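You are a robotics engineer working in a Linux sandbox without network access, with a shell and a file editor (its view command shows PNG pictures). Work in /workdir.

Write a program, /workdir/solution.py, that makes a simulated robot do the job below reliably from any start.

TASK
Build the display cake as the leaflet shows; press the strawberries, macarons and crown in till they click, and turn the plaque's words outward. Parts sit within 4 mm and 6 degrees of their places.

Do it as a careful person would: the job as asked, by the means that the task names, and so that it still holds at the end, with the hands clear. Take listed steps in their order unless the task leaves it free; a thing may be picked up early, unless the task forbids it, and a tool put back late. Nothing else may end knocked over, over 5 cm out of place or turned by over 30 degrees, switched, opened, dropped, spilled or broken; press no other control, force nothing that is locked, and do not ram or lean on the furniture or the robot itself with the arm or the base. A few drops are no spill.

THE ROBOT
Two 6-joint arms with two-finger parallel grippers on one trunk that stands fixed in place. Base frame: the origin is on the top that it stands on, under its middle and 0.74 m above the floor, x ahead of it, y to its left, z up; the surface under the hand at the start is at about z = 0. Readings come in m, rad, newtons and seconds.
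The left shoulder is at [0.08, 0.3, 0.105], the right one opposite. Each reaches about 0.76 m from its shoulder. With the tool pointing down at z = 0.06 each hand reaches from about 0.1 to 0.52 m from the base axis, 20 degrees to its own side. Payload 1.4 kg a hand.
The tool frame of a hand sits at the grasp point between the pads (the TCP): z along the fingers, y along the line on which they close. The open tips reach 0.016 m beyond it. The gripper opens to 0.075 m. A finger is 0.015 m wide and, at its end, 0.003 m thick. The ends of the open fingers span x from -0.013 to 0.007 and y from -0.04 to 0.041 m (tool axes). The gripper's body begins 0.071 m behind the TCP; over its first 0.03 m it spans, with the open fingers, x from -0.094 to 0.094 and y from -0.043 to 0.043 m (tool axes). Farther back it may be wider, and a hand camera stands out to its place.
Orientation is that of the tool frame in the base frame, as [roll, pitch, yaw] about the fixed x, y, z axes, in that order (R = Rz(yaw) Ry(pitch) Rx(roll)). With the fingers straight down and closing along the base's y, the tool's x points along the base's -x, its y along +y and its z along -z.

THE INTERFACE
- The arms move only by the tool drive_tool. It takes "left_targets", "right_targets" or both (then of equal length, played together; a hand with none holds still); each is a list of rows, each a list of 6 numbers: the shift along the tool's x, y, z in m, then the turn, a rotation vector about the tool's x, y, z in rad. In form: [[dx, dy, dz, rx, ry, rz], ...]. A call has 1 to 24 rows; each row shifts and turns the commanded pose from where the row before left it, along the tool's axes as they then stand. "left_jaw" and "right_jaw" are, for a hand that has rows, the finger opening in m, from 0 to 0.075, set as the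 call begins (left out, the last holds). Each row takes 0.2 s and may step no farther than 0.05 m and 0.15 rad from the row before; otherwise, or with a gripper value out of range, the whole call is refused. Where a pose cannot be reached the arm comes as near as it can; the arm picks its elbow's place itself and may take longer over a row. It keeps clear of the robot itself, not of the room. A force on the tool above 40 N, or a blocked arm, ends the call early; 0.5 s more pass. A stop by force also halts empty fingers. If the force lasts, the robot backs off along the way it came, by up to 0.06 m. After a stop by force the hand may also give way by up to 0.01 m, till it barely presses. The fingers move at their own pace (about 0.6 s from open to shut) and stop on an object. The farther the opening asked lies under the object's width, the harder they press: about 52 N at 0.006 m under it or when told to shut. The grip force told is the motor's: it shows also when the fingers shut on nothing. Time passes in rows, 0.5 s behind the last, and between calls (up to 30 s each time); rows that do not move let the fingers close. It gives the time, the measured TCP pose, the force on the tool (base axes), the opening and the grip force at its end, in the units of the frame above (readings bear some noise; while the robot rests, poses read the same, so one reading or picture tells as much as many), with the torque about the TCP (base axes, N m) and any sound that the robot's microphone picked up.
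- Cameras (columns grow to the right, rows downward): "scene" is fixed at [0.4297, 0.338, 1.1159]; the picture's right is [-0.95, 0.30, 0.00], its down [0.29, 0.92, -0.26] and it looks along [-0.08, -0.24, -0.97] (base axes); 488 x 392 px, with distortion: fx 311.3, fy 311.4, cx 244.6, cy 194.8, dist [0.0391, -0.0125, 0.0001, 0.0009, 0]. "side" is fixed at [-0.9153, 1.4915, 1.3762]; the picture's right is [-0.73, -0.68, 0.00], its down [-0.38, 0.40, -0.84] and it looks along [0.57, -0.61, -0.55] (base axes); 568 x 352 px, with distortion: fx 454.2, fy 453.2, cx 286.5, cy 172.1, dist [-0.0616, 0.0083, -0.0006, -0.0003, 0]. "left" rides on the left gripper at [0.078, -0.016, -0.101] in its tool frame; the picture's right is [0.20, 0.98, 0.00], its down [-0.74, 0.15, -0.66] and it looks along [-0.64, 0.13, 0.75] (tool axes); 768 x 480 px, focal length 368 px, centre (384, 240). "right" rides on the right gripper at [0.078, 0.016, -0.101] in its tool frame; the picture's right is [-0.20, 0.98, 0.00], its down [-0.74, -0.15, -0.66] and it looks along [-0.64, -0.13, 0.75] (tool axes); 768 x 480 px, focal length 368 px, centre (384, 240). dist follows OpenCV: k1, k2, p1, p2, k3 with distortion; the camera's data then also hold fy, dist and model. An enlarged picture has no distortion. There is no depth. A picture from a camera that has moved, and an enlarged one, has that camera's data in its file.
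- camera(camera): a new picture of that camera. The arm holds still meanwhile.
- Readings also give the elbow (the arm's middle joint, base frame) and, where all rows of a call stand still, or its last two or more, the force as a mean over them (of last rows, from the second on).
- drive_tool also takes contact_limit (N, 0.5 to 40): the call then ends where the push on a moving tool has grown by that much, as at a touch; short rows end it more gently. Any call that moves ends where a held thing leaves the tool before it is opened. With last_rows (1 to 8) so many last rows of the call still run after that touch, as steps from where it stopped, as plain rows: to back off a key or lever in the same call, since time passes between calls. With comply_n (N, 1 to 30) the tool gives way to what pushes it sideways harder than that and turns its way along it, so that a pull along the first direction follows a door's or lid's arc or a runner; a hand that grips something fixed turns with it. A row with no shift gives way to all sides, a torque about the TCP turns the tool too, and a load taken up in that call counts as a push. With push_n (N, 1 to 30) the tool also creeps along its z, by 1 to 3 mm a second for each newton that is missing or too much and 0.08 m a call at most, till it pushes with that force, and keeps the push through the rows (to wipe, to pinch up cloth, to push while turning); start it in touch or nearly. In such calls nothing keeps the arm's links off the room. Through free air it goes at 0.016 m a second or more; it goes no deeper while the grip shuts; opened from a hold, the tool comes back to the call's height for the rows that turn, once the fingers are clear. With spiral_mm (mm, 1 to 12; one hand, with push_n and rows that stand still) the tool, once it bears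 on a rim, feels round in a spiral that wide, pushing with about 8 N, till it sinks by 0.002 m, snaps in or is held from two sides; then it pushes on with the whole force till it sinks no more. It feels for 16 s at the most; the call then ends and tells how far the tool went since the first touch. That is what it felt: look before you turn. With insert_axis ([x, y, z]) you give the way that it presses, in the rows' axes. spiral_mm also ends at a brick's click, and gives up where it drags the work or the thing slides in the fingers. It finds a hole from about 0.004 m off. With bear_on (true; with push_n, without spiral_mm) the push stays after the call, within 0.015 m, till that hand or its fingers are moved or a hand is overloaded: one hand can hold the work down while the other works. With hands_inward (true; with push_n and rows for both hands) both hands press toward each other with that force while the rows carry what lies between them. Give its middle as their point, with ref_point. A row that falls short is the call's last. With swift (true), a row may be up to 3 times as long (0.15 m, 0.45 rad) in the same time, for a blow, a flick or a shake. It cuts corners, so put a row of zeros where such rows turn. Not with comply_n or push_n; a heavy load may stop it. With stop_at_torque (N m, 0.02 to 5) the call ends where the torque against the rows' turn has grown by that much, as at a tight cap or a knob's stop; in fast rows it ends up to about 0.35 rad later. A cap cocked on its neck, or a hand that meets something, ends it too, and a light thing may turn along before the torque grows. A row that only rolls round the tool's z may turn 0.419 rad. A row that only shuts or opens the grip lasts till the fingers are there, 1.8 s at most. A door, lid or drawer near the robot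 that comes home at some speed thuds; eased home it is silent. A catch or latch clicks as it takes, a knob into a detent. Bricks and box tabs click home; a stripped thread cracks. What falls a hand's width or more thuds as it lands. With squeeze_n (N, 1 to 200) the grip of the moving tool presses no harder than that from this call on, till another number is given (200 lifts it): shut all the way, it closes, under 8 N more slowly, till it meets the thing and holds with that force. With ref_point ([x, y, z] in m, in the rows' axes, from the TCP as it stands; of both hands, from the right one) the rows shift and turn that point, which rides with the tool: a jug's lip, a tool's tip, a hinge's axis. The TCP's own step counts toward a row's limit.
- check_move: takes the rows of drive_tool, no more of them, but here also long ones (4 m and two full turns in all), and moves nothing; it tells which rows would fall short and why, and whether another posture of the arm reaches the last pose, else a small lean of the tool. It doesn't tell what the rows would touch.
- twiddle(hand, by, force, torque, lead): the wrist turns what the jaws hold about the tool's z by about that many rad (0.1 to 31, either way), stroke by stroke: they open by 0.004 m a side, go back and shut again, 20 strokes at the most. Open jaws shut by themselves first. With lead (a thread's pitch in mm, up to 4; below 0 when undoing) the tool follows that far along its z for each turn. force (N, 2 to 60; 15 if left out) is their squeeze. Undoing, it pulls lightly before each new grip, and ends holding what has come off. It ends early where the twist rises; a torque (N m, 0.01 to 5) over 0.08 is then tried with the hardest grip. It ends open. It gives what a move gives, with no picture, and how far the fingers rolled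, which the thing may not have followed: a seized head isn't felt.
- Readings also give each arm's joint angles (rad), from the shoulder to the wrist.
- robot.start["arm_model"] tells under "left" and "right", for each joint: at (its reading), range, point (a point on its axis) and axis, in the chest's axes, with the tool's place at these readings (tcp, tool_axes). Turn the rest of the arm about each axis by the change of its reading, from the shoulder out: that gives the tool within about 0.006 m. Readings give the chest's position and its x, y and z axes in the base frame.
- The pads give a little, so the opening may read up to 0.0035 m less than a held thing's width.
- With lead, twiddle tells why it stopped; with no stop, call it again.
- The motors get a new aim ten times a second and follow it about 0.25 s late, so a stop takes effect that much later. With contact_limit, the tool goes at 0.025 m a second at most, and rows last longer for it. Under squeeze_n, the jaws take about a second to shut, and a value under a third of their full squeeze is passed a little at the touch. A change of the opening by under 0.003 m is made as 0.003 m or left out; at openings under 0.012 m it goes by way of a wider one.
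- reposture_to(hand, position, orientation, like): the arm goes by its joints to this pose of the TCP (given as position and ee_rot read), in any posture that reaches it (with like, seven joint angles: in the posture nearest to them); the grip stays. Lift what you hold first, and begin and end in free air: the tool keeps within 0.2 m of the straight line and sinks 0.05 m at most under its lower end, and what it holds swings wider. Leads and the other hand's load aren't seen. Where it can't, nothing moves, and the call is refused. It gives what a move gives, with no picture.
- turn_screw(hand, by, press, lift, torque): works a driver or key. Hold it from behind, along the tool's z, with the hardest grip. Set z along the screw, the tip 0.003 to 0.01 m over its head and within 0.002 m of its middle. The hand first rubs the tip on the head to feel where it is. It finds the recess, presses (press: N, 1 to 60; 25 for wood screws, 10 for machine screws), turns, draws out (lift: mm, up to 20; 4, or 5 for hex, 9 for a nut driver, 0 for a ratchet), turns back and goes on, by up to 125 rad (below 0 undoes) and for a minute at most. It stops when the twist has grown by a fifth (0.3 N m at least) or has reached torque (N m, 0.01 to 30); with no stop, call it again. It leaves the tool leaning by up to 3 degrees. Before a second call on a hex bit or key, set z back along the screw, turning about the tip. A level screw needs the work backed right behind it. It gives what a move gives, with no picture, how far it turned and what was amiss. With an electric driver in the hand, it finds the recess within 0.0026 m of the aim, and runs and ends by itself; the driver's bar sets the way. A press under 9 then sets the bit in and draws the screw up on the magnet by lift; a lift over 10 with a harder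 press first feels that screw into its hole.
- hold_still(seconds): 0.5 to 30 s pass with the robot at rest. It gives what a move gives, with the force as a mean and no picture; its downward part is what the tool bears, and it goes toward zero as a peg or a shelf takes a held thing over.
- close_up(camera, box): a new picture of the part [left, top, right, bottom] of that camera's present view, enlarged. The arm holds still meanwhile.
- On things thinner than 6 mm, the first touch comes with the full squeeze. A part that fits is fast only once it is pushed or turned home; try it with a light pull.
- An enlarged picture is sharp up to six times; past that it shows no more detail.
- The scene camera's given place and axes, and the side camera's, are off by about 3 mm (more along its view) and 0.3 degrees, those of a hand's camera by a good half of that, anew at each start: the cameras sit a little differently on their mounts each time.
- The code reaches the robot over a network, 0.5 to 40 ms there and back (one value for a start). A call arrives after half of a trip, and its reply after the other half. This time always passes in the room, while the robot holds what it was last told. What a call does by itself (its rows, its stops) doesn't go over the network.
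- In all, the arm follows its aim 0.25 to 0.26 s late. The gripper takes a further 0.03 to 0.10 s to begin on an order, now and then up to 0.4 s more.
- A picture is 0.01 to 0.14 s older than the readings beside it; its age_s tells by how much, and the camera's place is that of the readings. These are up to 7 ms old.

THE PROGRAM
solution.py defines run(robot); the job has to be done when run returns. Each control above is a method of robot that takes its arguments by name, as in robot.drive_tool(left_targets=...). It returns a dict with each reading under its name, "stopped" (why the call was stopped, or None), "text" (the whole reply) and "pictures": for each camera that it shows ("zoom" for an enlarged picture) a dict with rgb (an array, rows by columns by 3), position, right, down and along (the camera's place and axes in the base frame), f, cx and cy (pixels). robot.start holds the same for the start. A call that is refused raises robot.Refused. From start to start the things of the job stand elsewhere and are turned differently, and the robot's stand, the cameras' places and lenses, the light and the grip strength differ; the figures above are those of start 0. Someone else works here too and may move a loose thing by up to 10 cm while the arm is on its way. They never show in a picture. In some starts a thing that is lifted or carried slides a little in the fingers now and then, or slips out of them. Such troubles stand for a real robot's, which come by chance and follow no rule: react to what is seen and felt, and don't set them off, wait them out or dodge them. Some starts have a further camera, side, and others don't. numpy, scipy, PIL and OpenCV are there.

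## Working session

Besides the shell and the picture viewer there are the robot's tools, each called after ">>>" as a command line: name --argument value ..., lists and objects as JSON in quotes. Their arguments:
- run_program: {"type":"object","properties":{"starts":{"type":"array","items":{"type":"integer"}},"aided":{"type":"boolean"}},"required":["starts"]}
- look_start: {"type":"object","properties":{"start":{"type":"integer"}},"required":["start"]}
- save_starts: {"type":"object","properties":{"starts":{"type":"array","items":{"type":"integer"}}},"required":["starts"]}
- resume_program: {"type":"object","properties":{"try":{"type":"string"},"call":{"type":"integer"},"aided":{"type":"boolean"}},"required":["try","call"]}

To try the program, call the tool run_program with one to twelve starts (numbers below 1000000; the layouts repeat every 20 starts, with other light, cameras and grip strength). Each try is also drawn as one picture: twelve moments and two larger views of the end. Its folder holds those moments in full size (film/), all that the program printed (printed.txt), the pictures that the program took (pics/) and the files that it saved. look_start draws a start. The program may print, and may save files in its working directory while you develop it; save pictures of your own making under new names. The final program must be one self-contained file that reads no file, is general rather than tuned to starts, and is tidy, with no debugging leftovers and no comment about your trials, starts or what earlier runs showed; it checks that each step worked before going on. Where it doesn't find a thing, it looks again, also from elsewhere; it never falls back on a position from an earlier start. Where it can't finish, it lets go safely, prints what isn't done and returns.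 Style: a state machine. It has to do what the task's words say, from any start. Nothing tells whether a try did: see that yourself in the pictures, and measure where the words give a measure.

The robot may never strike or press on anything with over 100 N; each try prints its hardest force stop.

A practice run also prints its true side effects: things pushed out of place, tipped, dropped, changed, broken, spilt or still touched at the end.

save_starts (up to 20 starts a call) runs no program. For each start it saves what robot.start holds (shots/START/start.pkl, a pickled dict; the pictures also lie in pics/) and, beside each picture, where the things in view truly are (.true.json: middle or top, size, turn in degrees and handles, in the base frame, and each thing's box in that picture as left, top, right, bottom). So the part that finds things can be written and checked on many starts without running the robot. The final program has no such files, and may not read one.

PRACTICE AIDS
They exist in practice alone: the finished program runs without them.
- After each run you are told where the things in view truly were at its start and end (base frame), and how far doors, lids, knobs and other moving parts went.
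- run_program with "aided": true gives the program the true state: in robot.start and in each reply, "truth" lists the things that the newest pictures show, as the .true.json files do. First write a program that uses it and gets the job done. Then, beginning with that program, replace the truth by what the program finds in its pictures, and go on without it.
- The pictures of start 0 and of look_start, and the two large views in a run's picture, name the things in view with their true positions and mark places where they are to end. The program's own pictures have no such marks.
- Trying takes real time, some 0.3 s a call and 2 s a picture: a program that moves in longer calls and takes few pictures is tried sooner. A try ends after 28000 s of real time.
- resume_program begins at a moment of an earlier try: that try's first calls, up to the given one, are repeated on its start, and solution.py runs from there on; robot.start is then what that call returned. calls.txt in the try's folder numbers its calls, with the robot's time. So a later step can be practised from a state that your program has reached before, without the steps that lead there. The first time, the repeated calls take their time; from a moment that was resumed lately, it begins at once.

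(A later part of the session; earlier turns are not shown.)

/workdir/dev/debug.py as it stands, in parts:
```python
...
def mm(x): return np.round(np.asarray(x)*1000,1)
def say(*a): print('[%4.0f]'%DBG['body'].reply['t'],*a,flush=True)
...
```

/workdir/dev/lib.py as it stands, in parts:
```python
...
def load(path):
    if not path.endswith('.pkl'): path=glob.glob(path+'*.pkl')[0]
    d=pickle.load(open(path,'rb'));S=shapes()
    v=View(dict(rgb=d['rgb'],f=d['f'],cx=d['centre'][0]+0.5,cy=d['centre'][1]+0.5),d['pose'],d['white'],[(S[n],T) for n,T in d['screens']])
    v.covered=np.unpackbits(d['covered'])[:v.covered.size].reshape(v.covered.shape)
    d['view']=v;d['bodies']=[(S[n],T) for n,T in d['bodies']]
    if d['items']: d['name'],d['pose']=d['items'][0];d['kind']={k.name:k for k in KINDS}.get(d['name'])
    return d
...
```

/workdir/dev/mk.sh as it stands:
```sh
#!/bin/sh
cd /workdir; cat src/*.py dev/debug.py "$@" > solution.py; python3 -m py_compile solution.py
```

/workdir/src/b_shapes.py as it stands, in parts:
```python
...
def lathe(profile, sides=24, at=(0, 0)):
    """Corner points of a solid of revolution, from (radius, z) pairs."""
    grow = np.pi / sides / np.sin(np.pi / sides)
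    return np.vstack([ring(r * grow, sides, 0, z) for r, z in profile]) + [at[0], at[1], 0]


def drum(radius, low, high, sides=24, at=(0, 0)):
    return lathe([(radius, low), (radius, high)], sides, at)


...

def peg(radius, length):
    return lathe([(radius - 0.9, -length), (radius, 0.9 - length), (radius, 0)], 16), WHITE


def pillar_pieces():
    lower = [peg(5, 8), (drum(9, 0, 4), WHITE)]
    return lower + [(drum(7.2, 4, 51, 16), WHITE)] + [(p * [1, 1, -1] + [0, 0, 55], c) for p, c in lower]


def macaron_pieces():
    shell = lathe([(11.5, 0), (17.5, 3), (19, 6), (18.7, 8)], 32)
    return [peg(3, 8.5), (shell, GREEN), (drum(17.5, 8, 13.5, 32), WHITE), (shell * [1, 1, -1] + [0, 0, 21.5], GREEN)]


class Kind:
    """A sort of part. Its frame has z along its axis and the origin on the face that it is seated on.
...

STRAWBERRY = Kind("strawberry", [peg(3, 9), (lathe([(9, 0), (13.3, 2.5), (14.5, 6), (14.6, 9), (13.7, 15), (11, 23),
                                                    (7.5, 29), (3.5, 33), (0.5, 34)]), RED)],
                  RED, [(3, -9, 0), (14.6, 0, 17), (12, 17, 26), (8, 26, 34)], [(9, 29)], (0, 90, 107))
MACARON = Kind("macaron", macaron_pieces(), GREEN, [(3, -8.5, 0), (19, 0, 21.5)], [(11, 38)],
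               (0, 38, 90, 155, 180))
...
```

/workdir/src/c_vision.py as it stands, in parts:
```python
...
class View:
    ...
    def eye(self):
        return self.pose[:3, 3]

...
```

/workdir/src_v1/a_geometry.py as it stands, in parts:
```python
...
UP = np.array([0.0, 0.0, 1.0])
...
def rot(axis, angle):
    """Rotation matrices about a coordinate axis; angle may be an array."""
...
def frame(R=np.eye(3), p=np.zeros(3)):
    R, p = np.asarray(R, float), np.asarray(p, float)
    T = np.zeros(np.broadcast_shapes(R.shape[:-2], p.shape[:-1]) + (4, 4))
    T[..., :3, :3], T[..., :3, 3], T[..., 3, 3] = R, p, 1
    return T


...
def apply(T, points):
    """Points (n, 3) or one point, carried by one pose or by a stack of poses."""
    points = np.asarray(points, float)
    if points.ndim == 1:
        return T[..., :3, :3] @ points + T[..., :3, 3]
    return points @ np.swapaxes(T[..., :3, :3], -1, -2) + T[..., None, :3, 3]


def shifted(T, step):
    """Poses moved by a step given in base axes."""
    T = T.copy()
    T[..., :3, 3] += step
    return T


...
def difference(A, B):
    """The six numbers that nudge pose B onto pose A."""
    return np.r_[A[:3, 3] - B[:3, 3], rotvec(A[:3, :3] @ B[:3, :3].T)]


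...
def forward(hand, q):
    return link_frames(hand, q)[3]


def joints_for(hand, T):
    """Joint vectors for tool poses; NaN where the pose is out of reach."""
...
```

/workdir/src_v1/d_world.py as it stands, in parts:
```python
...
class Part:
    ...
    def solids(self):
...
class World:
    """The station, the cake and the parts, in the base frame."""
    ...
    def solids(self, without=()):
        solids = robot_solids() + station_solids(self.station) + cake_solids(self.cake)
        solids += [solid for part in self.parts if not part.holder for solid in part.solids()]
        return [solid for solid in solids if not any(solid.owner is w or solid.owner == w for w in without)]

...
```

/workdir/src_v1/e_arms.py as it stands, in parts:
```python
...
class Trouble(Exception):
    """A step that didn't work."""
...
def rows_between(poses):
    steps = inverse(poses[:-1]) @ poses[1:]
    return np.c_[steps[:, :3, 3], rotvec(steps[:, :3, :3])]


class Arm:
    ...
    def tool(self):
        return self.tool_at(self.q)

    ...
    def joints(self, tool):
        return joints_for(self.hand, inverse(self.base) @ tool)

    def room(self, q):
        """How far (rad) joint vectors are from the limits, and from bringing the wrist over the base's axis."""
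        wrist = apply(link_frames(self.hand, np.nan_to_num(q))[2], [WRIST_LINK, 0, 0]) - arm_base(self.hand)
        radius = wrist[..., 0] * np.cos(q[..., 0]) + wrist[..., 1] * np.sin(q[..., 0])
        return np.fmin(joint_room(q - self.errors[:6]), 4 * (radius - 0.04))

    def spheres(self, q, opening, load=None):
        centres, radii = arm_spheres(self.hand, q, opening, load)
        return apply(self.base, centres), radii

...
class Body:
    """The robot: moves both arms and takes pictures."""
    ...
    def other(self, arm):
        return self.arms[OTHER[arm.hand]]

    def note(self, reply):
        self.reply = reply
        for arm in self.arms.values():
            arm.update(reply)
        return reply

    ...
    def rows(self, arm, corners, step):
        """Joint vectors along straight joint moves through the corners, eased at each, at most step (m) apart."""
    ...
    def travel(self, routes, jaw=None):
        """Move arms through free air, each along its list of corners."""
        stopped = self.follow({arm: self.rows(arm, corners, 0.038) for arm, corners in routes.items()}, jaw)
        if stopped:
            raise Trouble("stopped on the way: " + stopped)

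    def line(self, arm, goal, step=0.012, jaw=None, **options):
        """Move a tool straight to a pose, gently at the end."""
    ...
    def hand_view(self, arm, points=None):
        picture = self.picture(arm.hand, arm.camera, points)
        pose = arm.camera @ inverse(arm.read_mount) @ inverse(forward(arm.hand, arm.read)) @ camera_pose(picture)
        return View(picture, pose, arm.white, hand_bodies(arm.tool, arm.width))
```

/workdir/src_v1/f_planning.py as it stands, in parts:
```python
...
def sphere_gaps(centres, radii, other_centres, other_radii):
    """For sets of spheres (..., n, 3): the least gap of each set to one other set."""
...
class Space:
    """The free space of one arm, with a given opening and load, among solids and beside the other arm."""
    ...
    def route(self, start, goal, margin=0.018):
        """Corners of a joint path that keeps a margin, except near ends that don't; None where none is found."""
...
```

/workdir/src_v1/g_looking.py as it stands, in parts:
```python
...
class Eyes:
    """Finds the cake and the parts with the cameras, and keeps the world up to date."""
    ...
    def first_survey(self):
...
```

View /workdir/view/a.png

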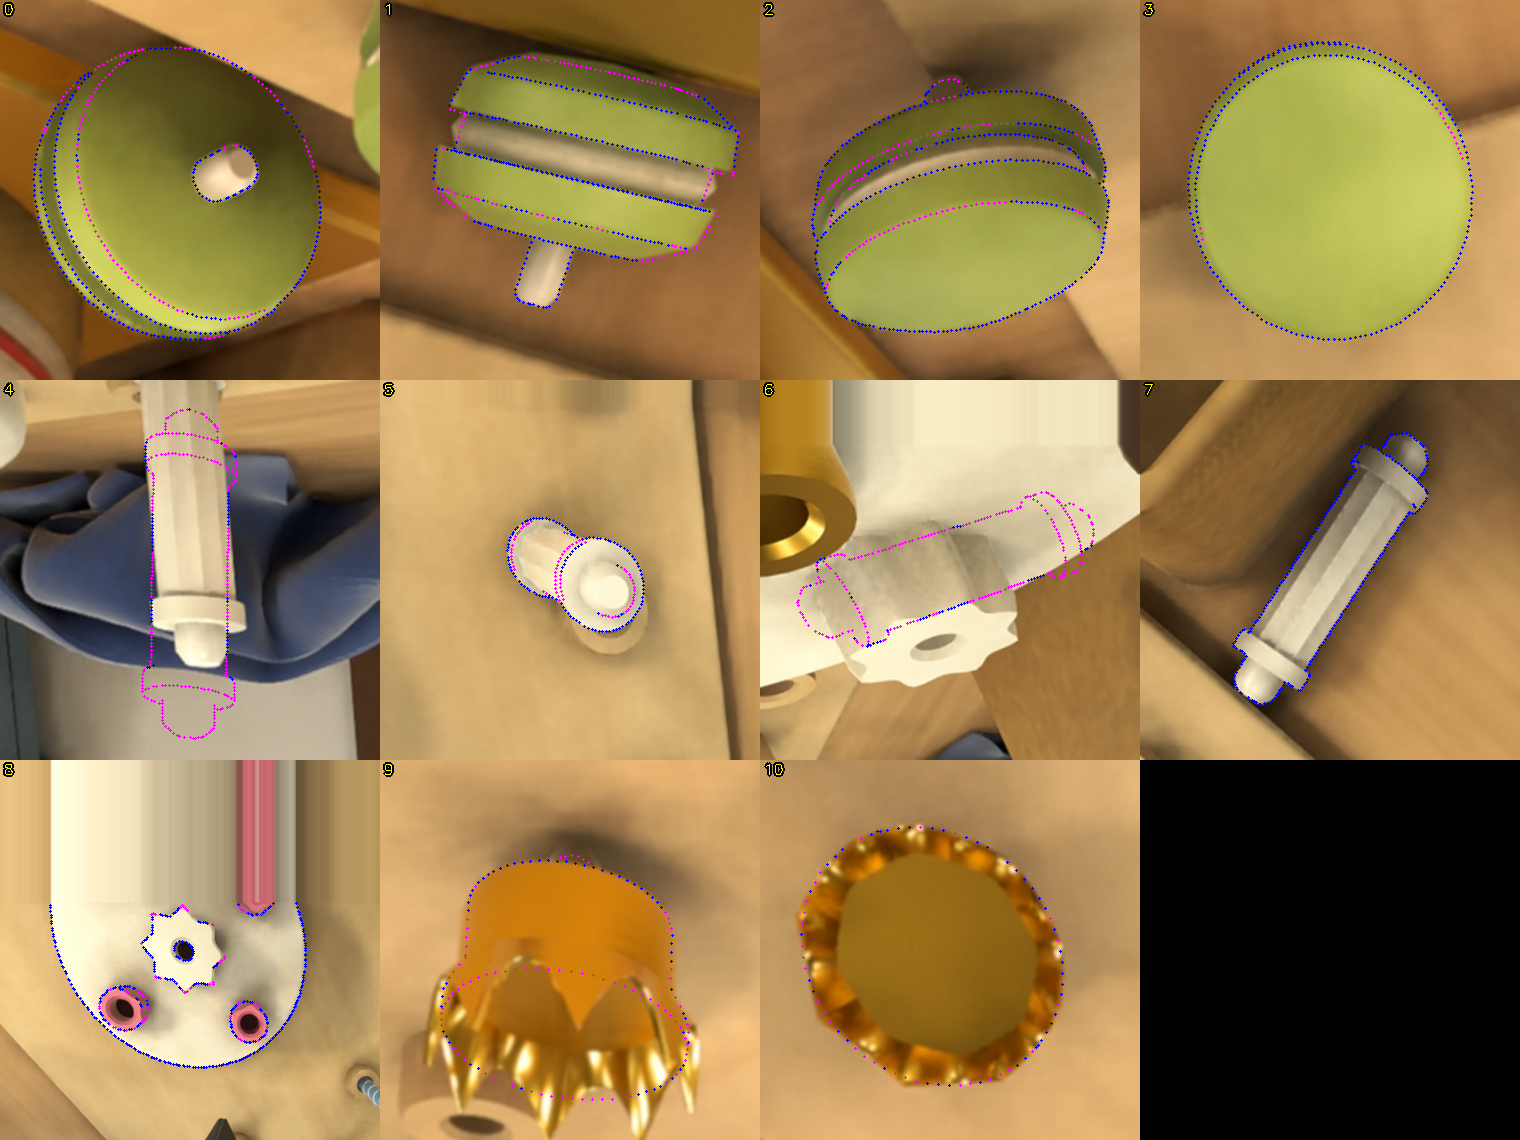

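```bash
cd /workdir && python3 - <<'E'
p='src/b_shapes.py';s=open(p).read()
a=s.index('STRAWBERRY = Kind(');b=s.index('MACARON = Kind(')
s=s[:a]+'''BERRY_PROFILE = [(9, 0), (13.5, 3), (15, 10), (13.8, 18), (9.7, 27.6), (4, 34)]
STRAWBERRY = Kind("strawberry", [peg(3, 9), (lathe(BERRY_PROFILE, 32), RED)], RED,
                  [(3, -9, 0), (15, 0, 18), (13, 18, 26), (9, 26, 34)], [(10, 30)], (0, 90, 106))
'''+s[b:]
s=s.replace("""    shell = lathe([(11.5, 0), (17.5, 3), (19, 6), (18.7, 8)], 32)
    return [peg(3, 8.5), (shell, GREEN), (drum(17.5, 8, 13.5, 32), WHITE), (shell * [1, 1, -1] + [0, 0, 21.5], GREEN)]""",
"""    shell = lathe([(12.3, 0), (18, 3), (19, 8)], 32)
    return [peg(3, 9), (shell, GREEN), (drum(17, 8, 13, 32), WHITE), (shell * [1, 1, -1] + [0, 0, 21], GREEN)]""")
s=s.replace("[(3, -8.5, 0), (19, 0, 21.5)], [(11, 38)]","[(3, -9, 0), (19, 0, 21)], [(10.5, 38)]")
s=s.replace("""def peg(radius, length):
    return lathe([(radius - 0.9, -length), (radius, 0.9 - length), (radius, 0)], 16), WHITE""","""def peg(radius, length):
    return lathe([(0.65 * radius, -length), (radius, 0.4 * radius - length), (radius, 0)], 16), WHITE""")
s=s.replace("(drum(7.2, 4, 51, 16), WHITE)","(drum(7.4, 4, 51, 16), WHITE)")
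open(p,'w').write(s)
E
cat > dev/exp2.py <<'E'

def jacobian(hand,q):
    return np.stack([difference(forward(hand,q+1e-5*e),forward(hand,q))/1e-5 for e in np.eye(6)],1)
def run(robot):
    np.set_printoptions(precision=2)
    body=Body(robot);world=World();eyes=Eyes(body,world);robot=body.robot
    eyes.first_survey()
    L,R=body.arms['left'],body.arms['right']
    def go(arm,goal,jaw=None,m=0.03):
        r=Space(arm,world.solids(),max(arm.width,jaw or 0),arm.load(),body.other(arm)).route(arm.q,arm.joints(goal),m)
        if r is None: raise Trouble('no route')
        body.travel({arm:r},jaw)
    def brief(r): return [l for l in r['text'].split('\n') if not any(w in l for w in('joint angles','elbow','chest','ee_rot','truth','right_','left_','allow a turn')) and not l.startswith('t:')]
    K=np.array([80,80,80,10,10,10.])
    spot=apply(world.cake,[0,0,0.066]);yaw=np.arctan2(spot[1]-0.3,spot[0]-0.06)
    for tl in (0.0,0.8):
        T=frame(rot(2,yaw)@rot(1,np.pi-tl)@rot(2,np.pi)@rot(2,np.pi),spot+[0,0,0.016])
        if not np.isfinite(L.joints(T)).all() or L.room(L.joints(T))<0: T=T@frame(rot(2,np.pi))
        say('pose',tl,L.joints(T),L.room(L.joints(T)))
        go(L,shifted(T,UP*0.04),0.0);body.line(L,shifted(T,-UP*0.008));c0=L.command.copy();J=jacobian('left',L.read);p0=L.tool
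        say('touch',mm(L.tool[:3,3]-T[:3,3]),L.force,mm(L.command-L.read))
        for F in (5,10,15,20,25,30,15,0):
            c=c0+J[:3].T@(-UP*F)/K;rows=rows_between(forward('left',np.linspace(L.command,c,5)))
            r=body.note(robot.drive_tool(left_targets=rows.tolist()));L.command=c
            tau=jacobian('left',L.read).T@np.r_[L.force,r['left_moment']]
            say(F,'F',L.force,'moved',mm(difference(L.tool,p0)).round(),'dq',mm(L.command-L.read).round(),'tau',tau,r['stopped'],brief(r))
            if r['stopped']: L.command=L.read;break
        body.line(L,shifted(T,UP*0.004));c0=L.command
        for kw in (dict(push_n=20),dict(push_n=20,insert_axis=list(forward('left',c0)[:3,:3].T@-UP))):
          try:
            r=body.note(robot.drive_tool(left_targets=[[0.0]*6]*10,**kw));say('push',list(kw),'F',L.force,mm(difference(L.tool,p0)).round(),r['stopped'],brief(r))
            r=body.note(robot.hold_still(seconds=1));say('after','F',L.force,mm(difference(L.tool,p0)).round())
          except robot.Refused as e: say('refused',e)
          L.command,L.lead=L.read,np.zeros(6);body.line(L,shifted(T,UP*0.006));say('back',mm(difference(L.tool,shifted(T,UP*0.006))).round())
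        body.line(L,shifted(T,UP*0.05));G=forward('left',L.read)
        try:
            r=body.note(robot.reposture_to(hand='left',position=list(G[:3,3]),orientation=list(Rotation.from_matrix(G[:3,:3]).as_euler('xyz'))));say('reposture',mm(difference(forward('left',L.read),G)),brief(r));L.command=joints_for('left',G)
        except robot.Refused as e: say('refused',e)
    # two hands
    P=np.array([0.27,0,0.27])
    for name,TL,TR in (('facing',frame(rot(2,-1.1)@rot(1,np.pi/2),P),frame(rot(2,1.1)@rot(1,np.pi/2)@rot(2,np.pi/2),P)),):
        for T,a in((TL,L),(TR,R)):
            say(name,a.joints(T),a.room(a.joints(T)))
        if R.room(R.joints(TR))<0: TR=TR@frame(rot(2,np.pi))
        if L.room(L.joints(TL))<0: TL=TL@frame(rot(2,np.pi))
        go(L,TL@frame(p=[0,0,-0.008]),0.05);go(R,TR@frame(p=[0,0,-0.09]),0.06)
        for d in (0.06,0.04,0.025,0.015,0.008):
            G=TR@frame(p=[0,0,-d]);st=body.line(R,G);say('near',d,mm(difference(R.tool,G)).round(),'gap',mm(sphere_gaps(*R.spheres(R.q,R.width),*L.spheres(L.q,L.width))),R.force,st,brief(body.reply))
        body.hand_view(R)
        body.line(R,TR@frame(p=[0,0,-0.09]))
E
dev/mk.sh dev/exp2.py
```

```text
(no output)
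```

>>> run_program --starts '[0]'

```text
start 0: the program crashed; ended at 11 s after 6 calls; force stops 0; side effects: none; picture: runs/010_start0/film.png
truly, at the start (base frame, m): display cake middle [0.334, 0.028, 0.039], turned -97.0 degrees; cake pillar middle [0.529, -0.27, 0.009], turned 85.0 degrees; cake pillar middle [0.429, -0.25, 0.046], turned -112.0 degrees; cake pillar middle [0.391, -0.392, 0.046], turned 78.0 degrees; cake pillar middle [0.374, -0.239, 0.046], turned -36.0 degrees; upper tier middle [0.259, -0.208, 0.051], turned -57.0 degrees; model candle middle [0.362, -0.322, 0.039], turned -94.0 degrees; model candle middle [0.224, -0.359, 0.039], turned -94.0 degrees; greeting plaque middle [0.312, 0.372, 0.03], turned -94.0 degrees; model strawberry middle [0.275, 0.383, 0.023], turned -105.0 degrees; model macaron middle [0.469, 0.374, 0.025], turned -84.0 degrees; model strawberry middle [0.21, 0.339, 0.014], turned -156.0 degrees; model macaron middle [0.39, 0.156, 0.018], turned -130.0 degrees; model strawberry middle [0.3, 0.295, 0.024], turned -151.0 degrees; model macaron middle [0.454, 0.298, 0.025], turned 102.0 degrees; model strawberry middle [0.42, 0.537, 0.014], turned 9.0 degrees
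truly, at the end (base frame, m): display cake middle [0.334, 0.028, 0.039], turned -97.0 degrees; cake pillar middle [0.529, -0.27, 0.009], turned 85.0 degrees; cake pillar middle [0.429, -0.25, 0.046], turned -112.0 degrees; cake pillar middle [0.391, -0.392, 0.046], turned 78.0 degrees; cake pillar middle [0.374, -0.239, 0.046], turned -36.0 degrees; upper tier middle [0.259, -0.208, 0.051], turned -57.0 degrees; model candle middle [0.362, -0.322, 0.039], turned -94.0 degrees; model candle middle [0.319, -0.366, 0.039], turned -94.0 degrees; model candle middle [0.267, -0.315, 0.039], turned -94.0 degrees; model candle middle [0.224, -0.359, 0.039], turned -94.0 degrees; greeting plaque middle [0.312, 0.372, 0.03], turned -94.0 degrees; model strawberry middle [0.275, 0.383, 0.023], turned -105.0 degrees; model macaron middle [0.469, 0.374, 0.025], turned -84.0 degrees; model strawberry middle [0.21, 0.339, 0.014], turned -156.0 degrees; model macaron middle [0.39, 0.156, 0.018], turned -130.0 degrees; model strawberry middle [0.3, 0.295, 0.024], turned -151.0 degrees
[   9] survey {} cake [361.8  15.6] tilts [('st', 107), ('st', 93), ('st', 109), ('st', 92), ('ma', 0), ('ma', 1), ('ma', 1), ('ma', 159), ('cr', 0), ('pi', 89), ('pi', 1), ('pi', 0), ('pi', 2)]
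[   9] pose 0.0 [-0.76  0.8   0.89  1.46 -0.   -0.  ] 0.07509670468472907
Traceback (most recent call last):
  File "solution.py", line 1680, in run
    go(L,shifted(T,UP*0.04),0.0);body.line(L,shifted(T,-UP*0.008));c0=L.command.copy();J=jacobian('left',L.read);p0=L.tool
    ~~^^^^^^^^^^^^^^^^^^^^^^^^^^
  File "solution.py", line 1671, in go
    if r is None: raise Trouble('no route')
                  ^^^^^^^^^^^^^^^^^^^^^^^^^
<run_path>.Trouble: no route
```

```bash
cd /workdir && sed -i 's/for tl in (0.0,0.8):/for tl in (0.25,0.9):/' dev/exp2.py && dev/mk.sh dev/exp2.py
```

```text
(no output)
```

>>> run_program --starts '[0]' --aided true

```text
start 0: the program ran to its end; ended at 89 s after 52 calls; force stops 0; side effects: none; picture: runs/011_start0/film.png
truly, at the start (base frame, m): display cake middle [0.334, 0.028, 0.039], turned -97.0 degrees; cake pillar middle [0.529, -0.27, 0.009], turned 85.0 degrees; cake pillar middle [0.429, -0.25, 0.046], turned -112.0 degrees; cake pillar middle [0.391, -0.392, 0.046], turned 78.0 degrees; cake pillar middle [0.374, -0.239, 0.046], turned -36.0 degrees; upper tier middle [0.259, -0.208, 0.051], turned -57.0 degrees; model candle middle [0.362, -0.322, 0.039], turned -94.0 degrees; model candle middle [0.224, -0.359, 0.039], turned -94.0 degrees; greeting plaque middle [0.312, 0.372, 0.03], turned -94.0 degrees; model strawberry middle [0.275, 0.383, 0.023], turned -105.0 degrees; model macaron middle [0.469, 0.374, 0.025], turned -84.0 degrees; model strawberry middle [0.21, 0.339, 0.014], turned -156.0 degrees; model macaron middle [0.39, 0.156, 0.018], turned -130.0 degrees; model strawberry middle [0.3, 0.295, 0.024], turned -151.0 degrees; model macaron middle [0.454, 0.298, 0.025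], turned 102.0 degrees; model strawberry middle [0.42, 0.537, 0.014], turned 9.0 degrees
truly, at the end (base frame, m): display cake middle [0.348, 0.012, 0.039], turned -95.0 degrees; cake pillar middle [0.529, -0.27, 0.009], turned 85.0 degrees; cake pillar middle [0.429, -0.25, 0.046], turned -112.0 degrees; cake pillar middle [0.391, -0.392, 0.046], turned 78.0 degrees; cake pillar middle [0.374, -0.239, 0.046], turned -36.0 degrees; upper tier middle [0.259, -0.208, 0.051], turned -57.0 degrees; model candle middle [0.362, -0.322, 0.039], turned -94.0 degrees; model candle middle [0.319, -0.366, 0.039], turned -94.0 degrees; model candle middle [0.267, -0.315, 0.039], turned -94.0 degrees; model candle middle [0.224, -0.359, 0.039], turned -94.0 degrees; greeting plaque middle [0.312, 0.372, 0.03], turned -94.0 degrees; model strawberry middle [0.275, 0.383, 0.023], turned -105.0 degrees; model macaron middle [0.469, 0.374, 0.025], turned -84.0 degrees; model strawberry middle [0.21, 0.339, 0.014], turned -156.0 degrees; model macaron middle [0.392, 0.15, 0.015], turned -115.0 degrees; model strawberry middle [0.3, 0.295, 0.024], turned -151.0 degrees
 10.  -5. -12.]
[  48] reposture [-0.2 -0.3  0.1 -1.4 -1.5 -2. ] []
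[  48] pose 0.9 [-0.76  0.01  2.22  0.01 -0.   -0.  ] 0.8354801347442833
[  51] touch [ 2.1 -0.   0.2] [-0.8 -0.1  4. ] [  0.5  17.8  16.3 -13.8  -6.   -6.6]
[  53] 5 F [-1.3 -0.3  7.1] moved [ 1.  0. -2. -0. -2.  2.] dq [-1. 40. 35. 81. -7. -7.] tau [-0.49 -2.79 -2.57 -1.03 -0.22 -0.05] None []
[  54] 10 F [-0.2  0.1 10.9] moved [-0.  1. -4. -0. -0.  2.] dq [ -1.  64.  54. 171.  -7.  -6.] tau [-0.03 -4.41 -4.32 -1.86 -0.    0.  ] None []
[  55] 15 F [-1.7  1.1 15.7] moved [ 0.  1. -6.  3.  4.  4.] dq [ -1.  82.  80. 255.  -8.  -5.] tau [-0.15 -6.31 -5.72 -2.36 -0.06 -0.02] None []
[  57] 20 F [-0.2  0.4 17.9] moved [ -2.   2. -13.  17.  17.   3.] dq [  2.  97.  96. 339. -10.  -5.] tau [ 0.07 -7.37 -7.13 -3.14  0.03 -0.  ] None []
[  58] 25 F [-1.1  0.6 21.7] moved [ -3.   3. -15.  21.  25.   0.] dq [ -1. 120. 122. 414.  -5.  -6.] tau [-0.09 -8.86 -8.37 -3.61 -0.02 -0.04] None []
[  60] 30 F [-1.6  1.9  4.2] moved [  7.  -4.  -1. -23. -36.  10.] dq [ -0. 152. 146. 567. -19.  -7.] tau [ 0.14 -1.67 -1.   -0.32  0.07  0.  ] stopped in row 4 (left hand): the arm was blocked (hand on something outside); the commanded pose is now the measured one ['stops so far: 1', 'stopped in row 4 (left hand): the arm was blocked (hand on something outside); the commanded pose is now the measured one']
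[  63] push ['push_n'] F [-5.6  7.   7. ] [ 18. -26.   0.  -3.  -5. -23.] None ['stops so far: 1']
[  65] after F [-5.8  5.5  7. ] [ 18. -26.   0.  -2.  -3. -23.]
[  66] back [ 4. -5. -6.  4.  2. -7.]
[  69] push ['push_n', 'insert_axis'] F [-0.5  0.2 10.9] [  20.  -22.   -5. -111. -120.  -12.] None ['stops so far: 1']
[  70] after F [-0.5 -0.1 10.2] [  20.  -22.   -5. -111. -120.  -12.]
[  71] back [ 4. -0. -9. 18. 17. 11.]
[  74] reposture [ 1.   0.3  0.3  2.  -3.4  3.5] ['stops so far: 1']
[  74] facing [-0.85 -0.57  2.43 -0.29 -0.25 -0.  ] 0.6192700659297725
[  74] facing [ 0.65 -0.46  2.56 -0.53  0.45  1.57] 0.4882036732051036
[  83] near 0.06 [ 3. -0. -4. -7. 15.  1.] gap 28.2 [-1.2 -1.9 -2.2] None ['stops so far: 1']
[  84] near 0.04 [ 0. -0.  0. -0. -1. -6.] gap 16.4 [-1.1 -2.8 -2.1] None ['stops so far: 1']
[  85] near 0.025 [-0. -0.  1.  0. -3.  6.] gap 15.9 [-3.2 -3.5 -2.6] None ['stops so far: 1']
[  86] near 0.015 [  2.  -4.   0.   1.  -0. -19.] gap 16.4 [-3.2 -7.2 -1.5] None ['stops so far: 1']
[  86] near 0.008 [  3.  -2.   1.   5.  -3. -20.] gap 17.0 [ -4.1 -11.6  -2.1] None ['stops so far: 1']
```

```bash
cd /workdir && head -22 runs/011_start0/printed.txt | cut -c1-260; ls runs/011_start0/pics | tail -3; grep -n "push_n" -A1 runs/011_start0/log.txt | cut -c1-500
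```

```text
[   9] survey {} cake [361.8  15.6] tilts [('st', 107), ('st', 93), ('st', 109), ('st', 92), ('ma', 0), ('ma', 1), ('ma', 1), ('ma', 159), ('cr', 0), ('pi', 89), ('pi', 1), ('pi', 0), ('pi', 2)]
[   9] pose 0.25 [-0.76  0.5   1.36  1.04 -0.   -0.  ] 0.4993516591035445
[  24] touch [ 0.3  0.9 -1.9] [ 1.5 -2.3  8.5] [ -0.8  11.9  34.5 -33.    4.6   8.7]
[  25] 5 F [-2.   0.7 10. ] moved [-1.  0. -1. -4. -4. -4.] dq [ -0.  44.  37. -10.   4.   5.] tau [-0.28 -3.82 -2.14  0.36 -0.1  -0.11] None []
[  27] 10 F [ 0.3 -0.4 16.7] moved [-1. -0. -2. -1. -4. -6.] dq [ 3. 68. 52.  2.  1.  6.] tau [-0.01 -6.59 -4.65 -0.44  0.03 -0.01] None []
[  28] 15 F [-2.3  0.6 18.6] moved [-1. -0. -3. -2. -4. -6.] dq [ 3. 94. 63. 17. -0.  5.] tau [-0.47 -7.21 -4.44  0.22 -0.13 -0.05] None []
[  29] 20 F [-1.7 -0.4 22.8] moved [-1.  1. -4.  2. -1. -4.] dq [  0. 117.  77.  27.  -2.   4.] tau [-0.55 -8.87 -5.85 -0.12 -0.15 -0.09] None []
[  31] 25 F [-0.9  0.  25.7] moved [-2.  2. -9. 12.  9. -5.] dq [  1. 130.  91.  37.  -4.   3.] tau [ -0.27 -10.09  -6.71  -0.26   0.06   0.03] None []
[  32] 30 F [-2.1 -0.2 29.9] moved [ -3.   2. -11.  16.  14.  -6.] dq [  1. 152. 109.  44.  -4.   2.] tau [ -0.6  -11.67  -7.57  -0.08  -0.13  -0.1 ] None []
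[  33] 15 F [-2.  1. 18.] moved [-0.  1. -3.  3. -6. -4.] dq [ 1. 91. 66. 14. -5.  4.] tau [-0.21 -6.96 -4.25  0.26  0.04 -0.05] None []
[  35] 0 F [ 0.3 -0.3  5.8] moved [  0.   0.   0.  -2. -11.  -4.] dq [  1.  22.  20. -19.  -1.   5.] tau [-0.03 -2.3  -1.69 -0.22  0.01  0.02] None []
[  38] push ['push_n'] F [-3.1  2.4 16.8] [  1.  -1.  -2. -14.  24.  16.] None []
[  40] after F [-2.7  0.9 17.4] [  1.  -1.  -2. -14.  24.  16.]
[  40] back [  1.   0. -10.  -0.  10.   9.]
[  43] push ['push_n', 'insert_axis'] F [-1.5  0.7 19.3] [  0.  -1.  -2. -22.   7.  18.] None []
[  44] after F [-0.5  0.1 18.8] [  0.  -1.  -2. -22.   7.  18.]
[  45] back [  0.   0. -10.  10.  -5. -12.]
[  48] reposture [-0.2 -0.3  0.1 -1.4 -1.5 -2. ] []
[  48] pose 0.9 [-0.76  0.01  2.22  0.01 -0.   -0.  ] 0.8354801347442833
[  51] touch [ 2.1 -0.   0.2] [-0.8 -0.1  4. ] [  0.5  17.8  16.3 -13.8  -6.   -6.6]
[  53] 5 F [-1.3 -0.3  7.1] moved [ 1.  0. -2. -0. -2.  2.] dq [-1. 40. 35. 81. -7. -7.] tau [-0.49 -2.79 -2.57 -1.03 -0.22 -0.05] None []
[  54] 10 F [-0.2  0.1 10.9] moved [-0.  1. -4. -0. -0.  2.] dq [ -1.  64.  54. 171.  -7.  -6.] tau [-0.03 -4.41 -4.32 -1.86 -0.    0.  ] None []
007_zoom.png
064_right.json
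064_right.png
29:drive_tool {'left_targets': 10, 'push_n': 20}
30-t: 38.0 | left_position: [0.3655, 0.0145, 0.0828] | left_force: [-3.1, 2.4, 16.8] | left_mean force: [-1.85, 1.27, 12.53] | left_moment: [0.08, 0.06, -0.02] | left_grip_width: 0.0 | left_finger_force: 36.0 | right_position: [0.3244, -0.4861, 0.2681] | right_force: [1.1, 0.5, 2.5] | right_mean force: [1.81, -0.01, 2.26] | right_moment: [0.02, 0.07, -0.05] | right_grip_width: 0.0751 | right_finger_force: 0.1 | left joints allow a turn about the tool's z of: [2.094, -2.094]
--
35:drive_tool {'left_targets': 10, 'push_n': 20, 'insert_axis': [np.float64(0.24605051368085068), np.float64(0.01880134421335247), np.float64(0.9690746380816911)]}
36-t: 42.9 | left_position: [0.3637, 0.0134, 0.0829] | left_force: [-1.5, 0.7, 19.3] | left_mean force: [-0.94, 0.42, 18.53] | left_moment: [0.16, 0.15, 0.01] | left_grip_width: 0.0 | left_finger_force: 37.1 | right_position: [0.3244, -0.4861, 0.2681] | right_force: [2.0, -0.2, 2.9] | right_mean force: [1.62, -0.14, 2.28] | right_moment: [0.01, 0.08, -0.06] | right_grip_width: 0.0751 | right_finger_force: 0.0 | left joints allow a turn about the tool's z of: [2.094, -2.094]
--
63:drive_tool {'left_targets': 10, 'push_n': 20}
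64-t: 63.1 | left_position: [0.384, -0.0135, 0.0892] | left_force: [-5.6, 7.0, 7.0] | left_mean force: [-6.5, 7.09, 5.21] | left_moment: [-0.09, -0.04, 0.03] | left_grip_width: 0.0 | left_finger_force: 36.4 | right_position: [0.3246, -0.4859, 0.2681] | right_force: [-0.1, 0.4, 0.0] | right_mean force: [0.32, 0.06, 0.27] | right_moment: [0.0, 0.0, -0.03] | right_grip_width: 0.0751 | right_finger_force: 0.0 | left joints allow a turn about the tool's z of: [2.094, -2.094] | stops so far: 1
--
69:drive_tool {'left_targets': 10, 'push_n': 20, 'insert_axis': [np.float64(0.8065339310221741), np.float64(-0.012203118977811454), np.float64(0.5910618427856194)]}
70-t: 68.6 | left_position: [0.3872, -0.0078, 0.0838] | left_force: [-0.5, 0.2, 10.9] | left_mean force: [0.17, -0.73, 8.64] | left_moment: [-0.05, -0.05, -0.01] | left_grip_width: 0.0 | left_finger_force: 36.4 | right_position: [0.3246, -0.4859, 0.2681] | right_force: [1.2, 0.8, 0.7] | right_mean force: [0.43, 0.23, 0.22] | right_moment: [0.03, 0.06, 0.03] | right_grip_width: 0.0751 | right_finger_force: 0.0 | left joints allow a turn about the tool's z of: [2.094, -2.094] | stops so far: 1
```

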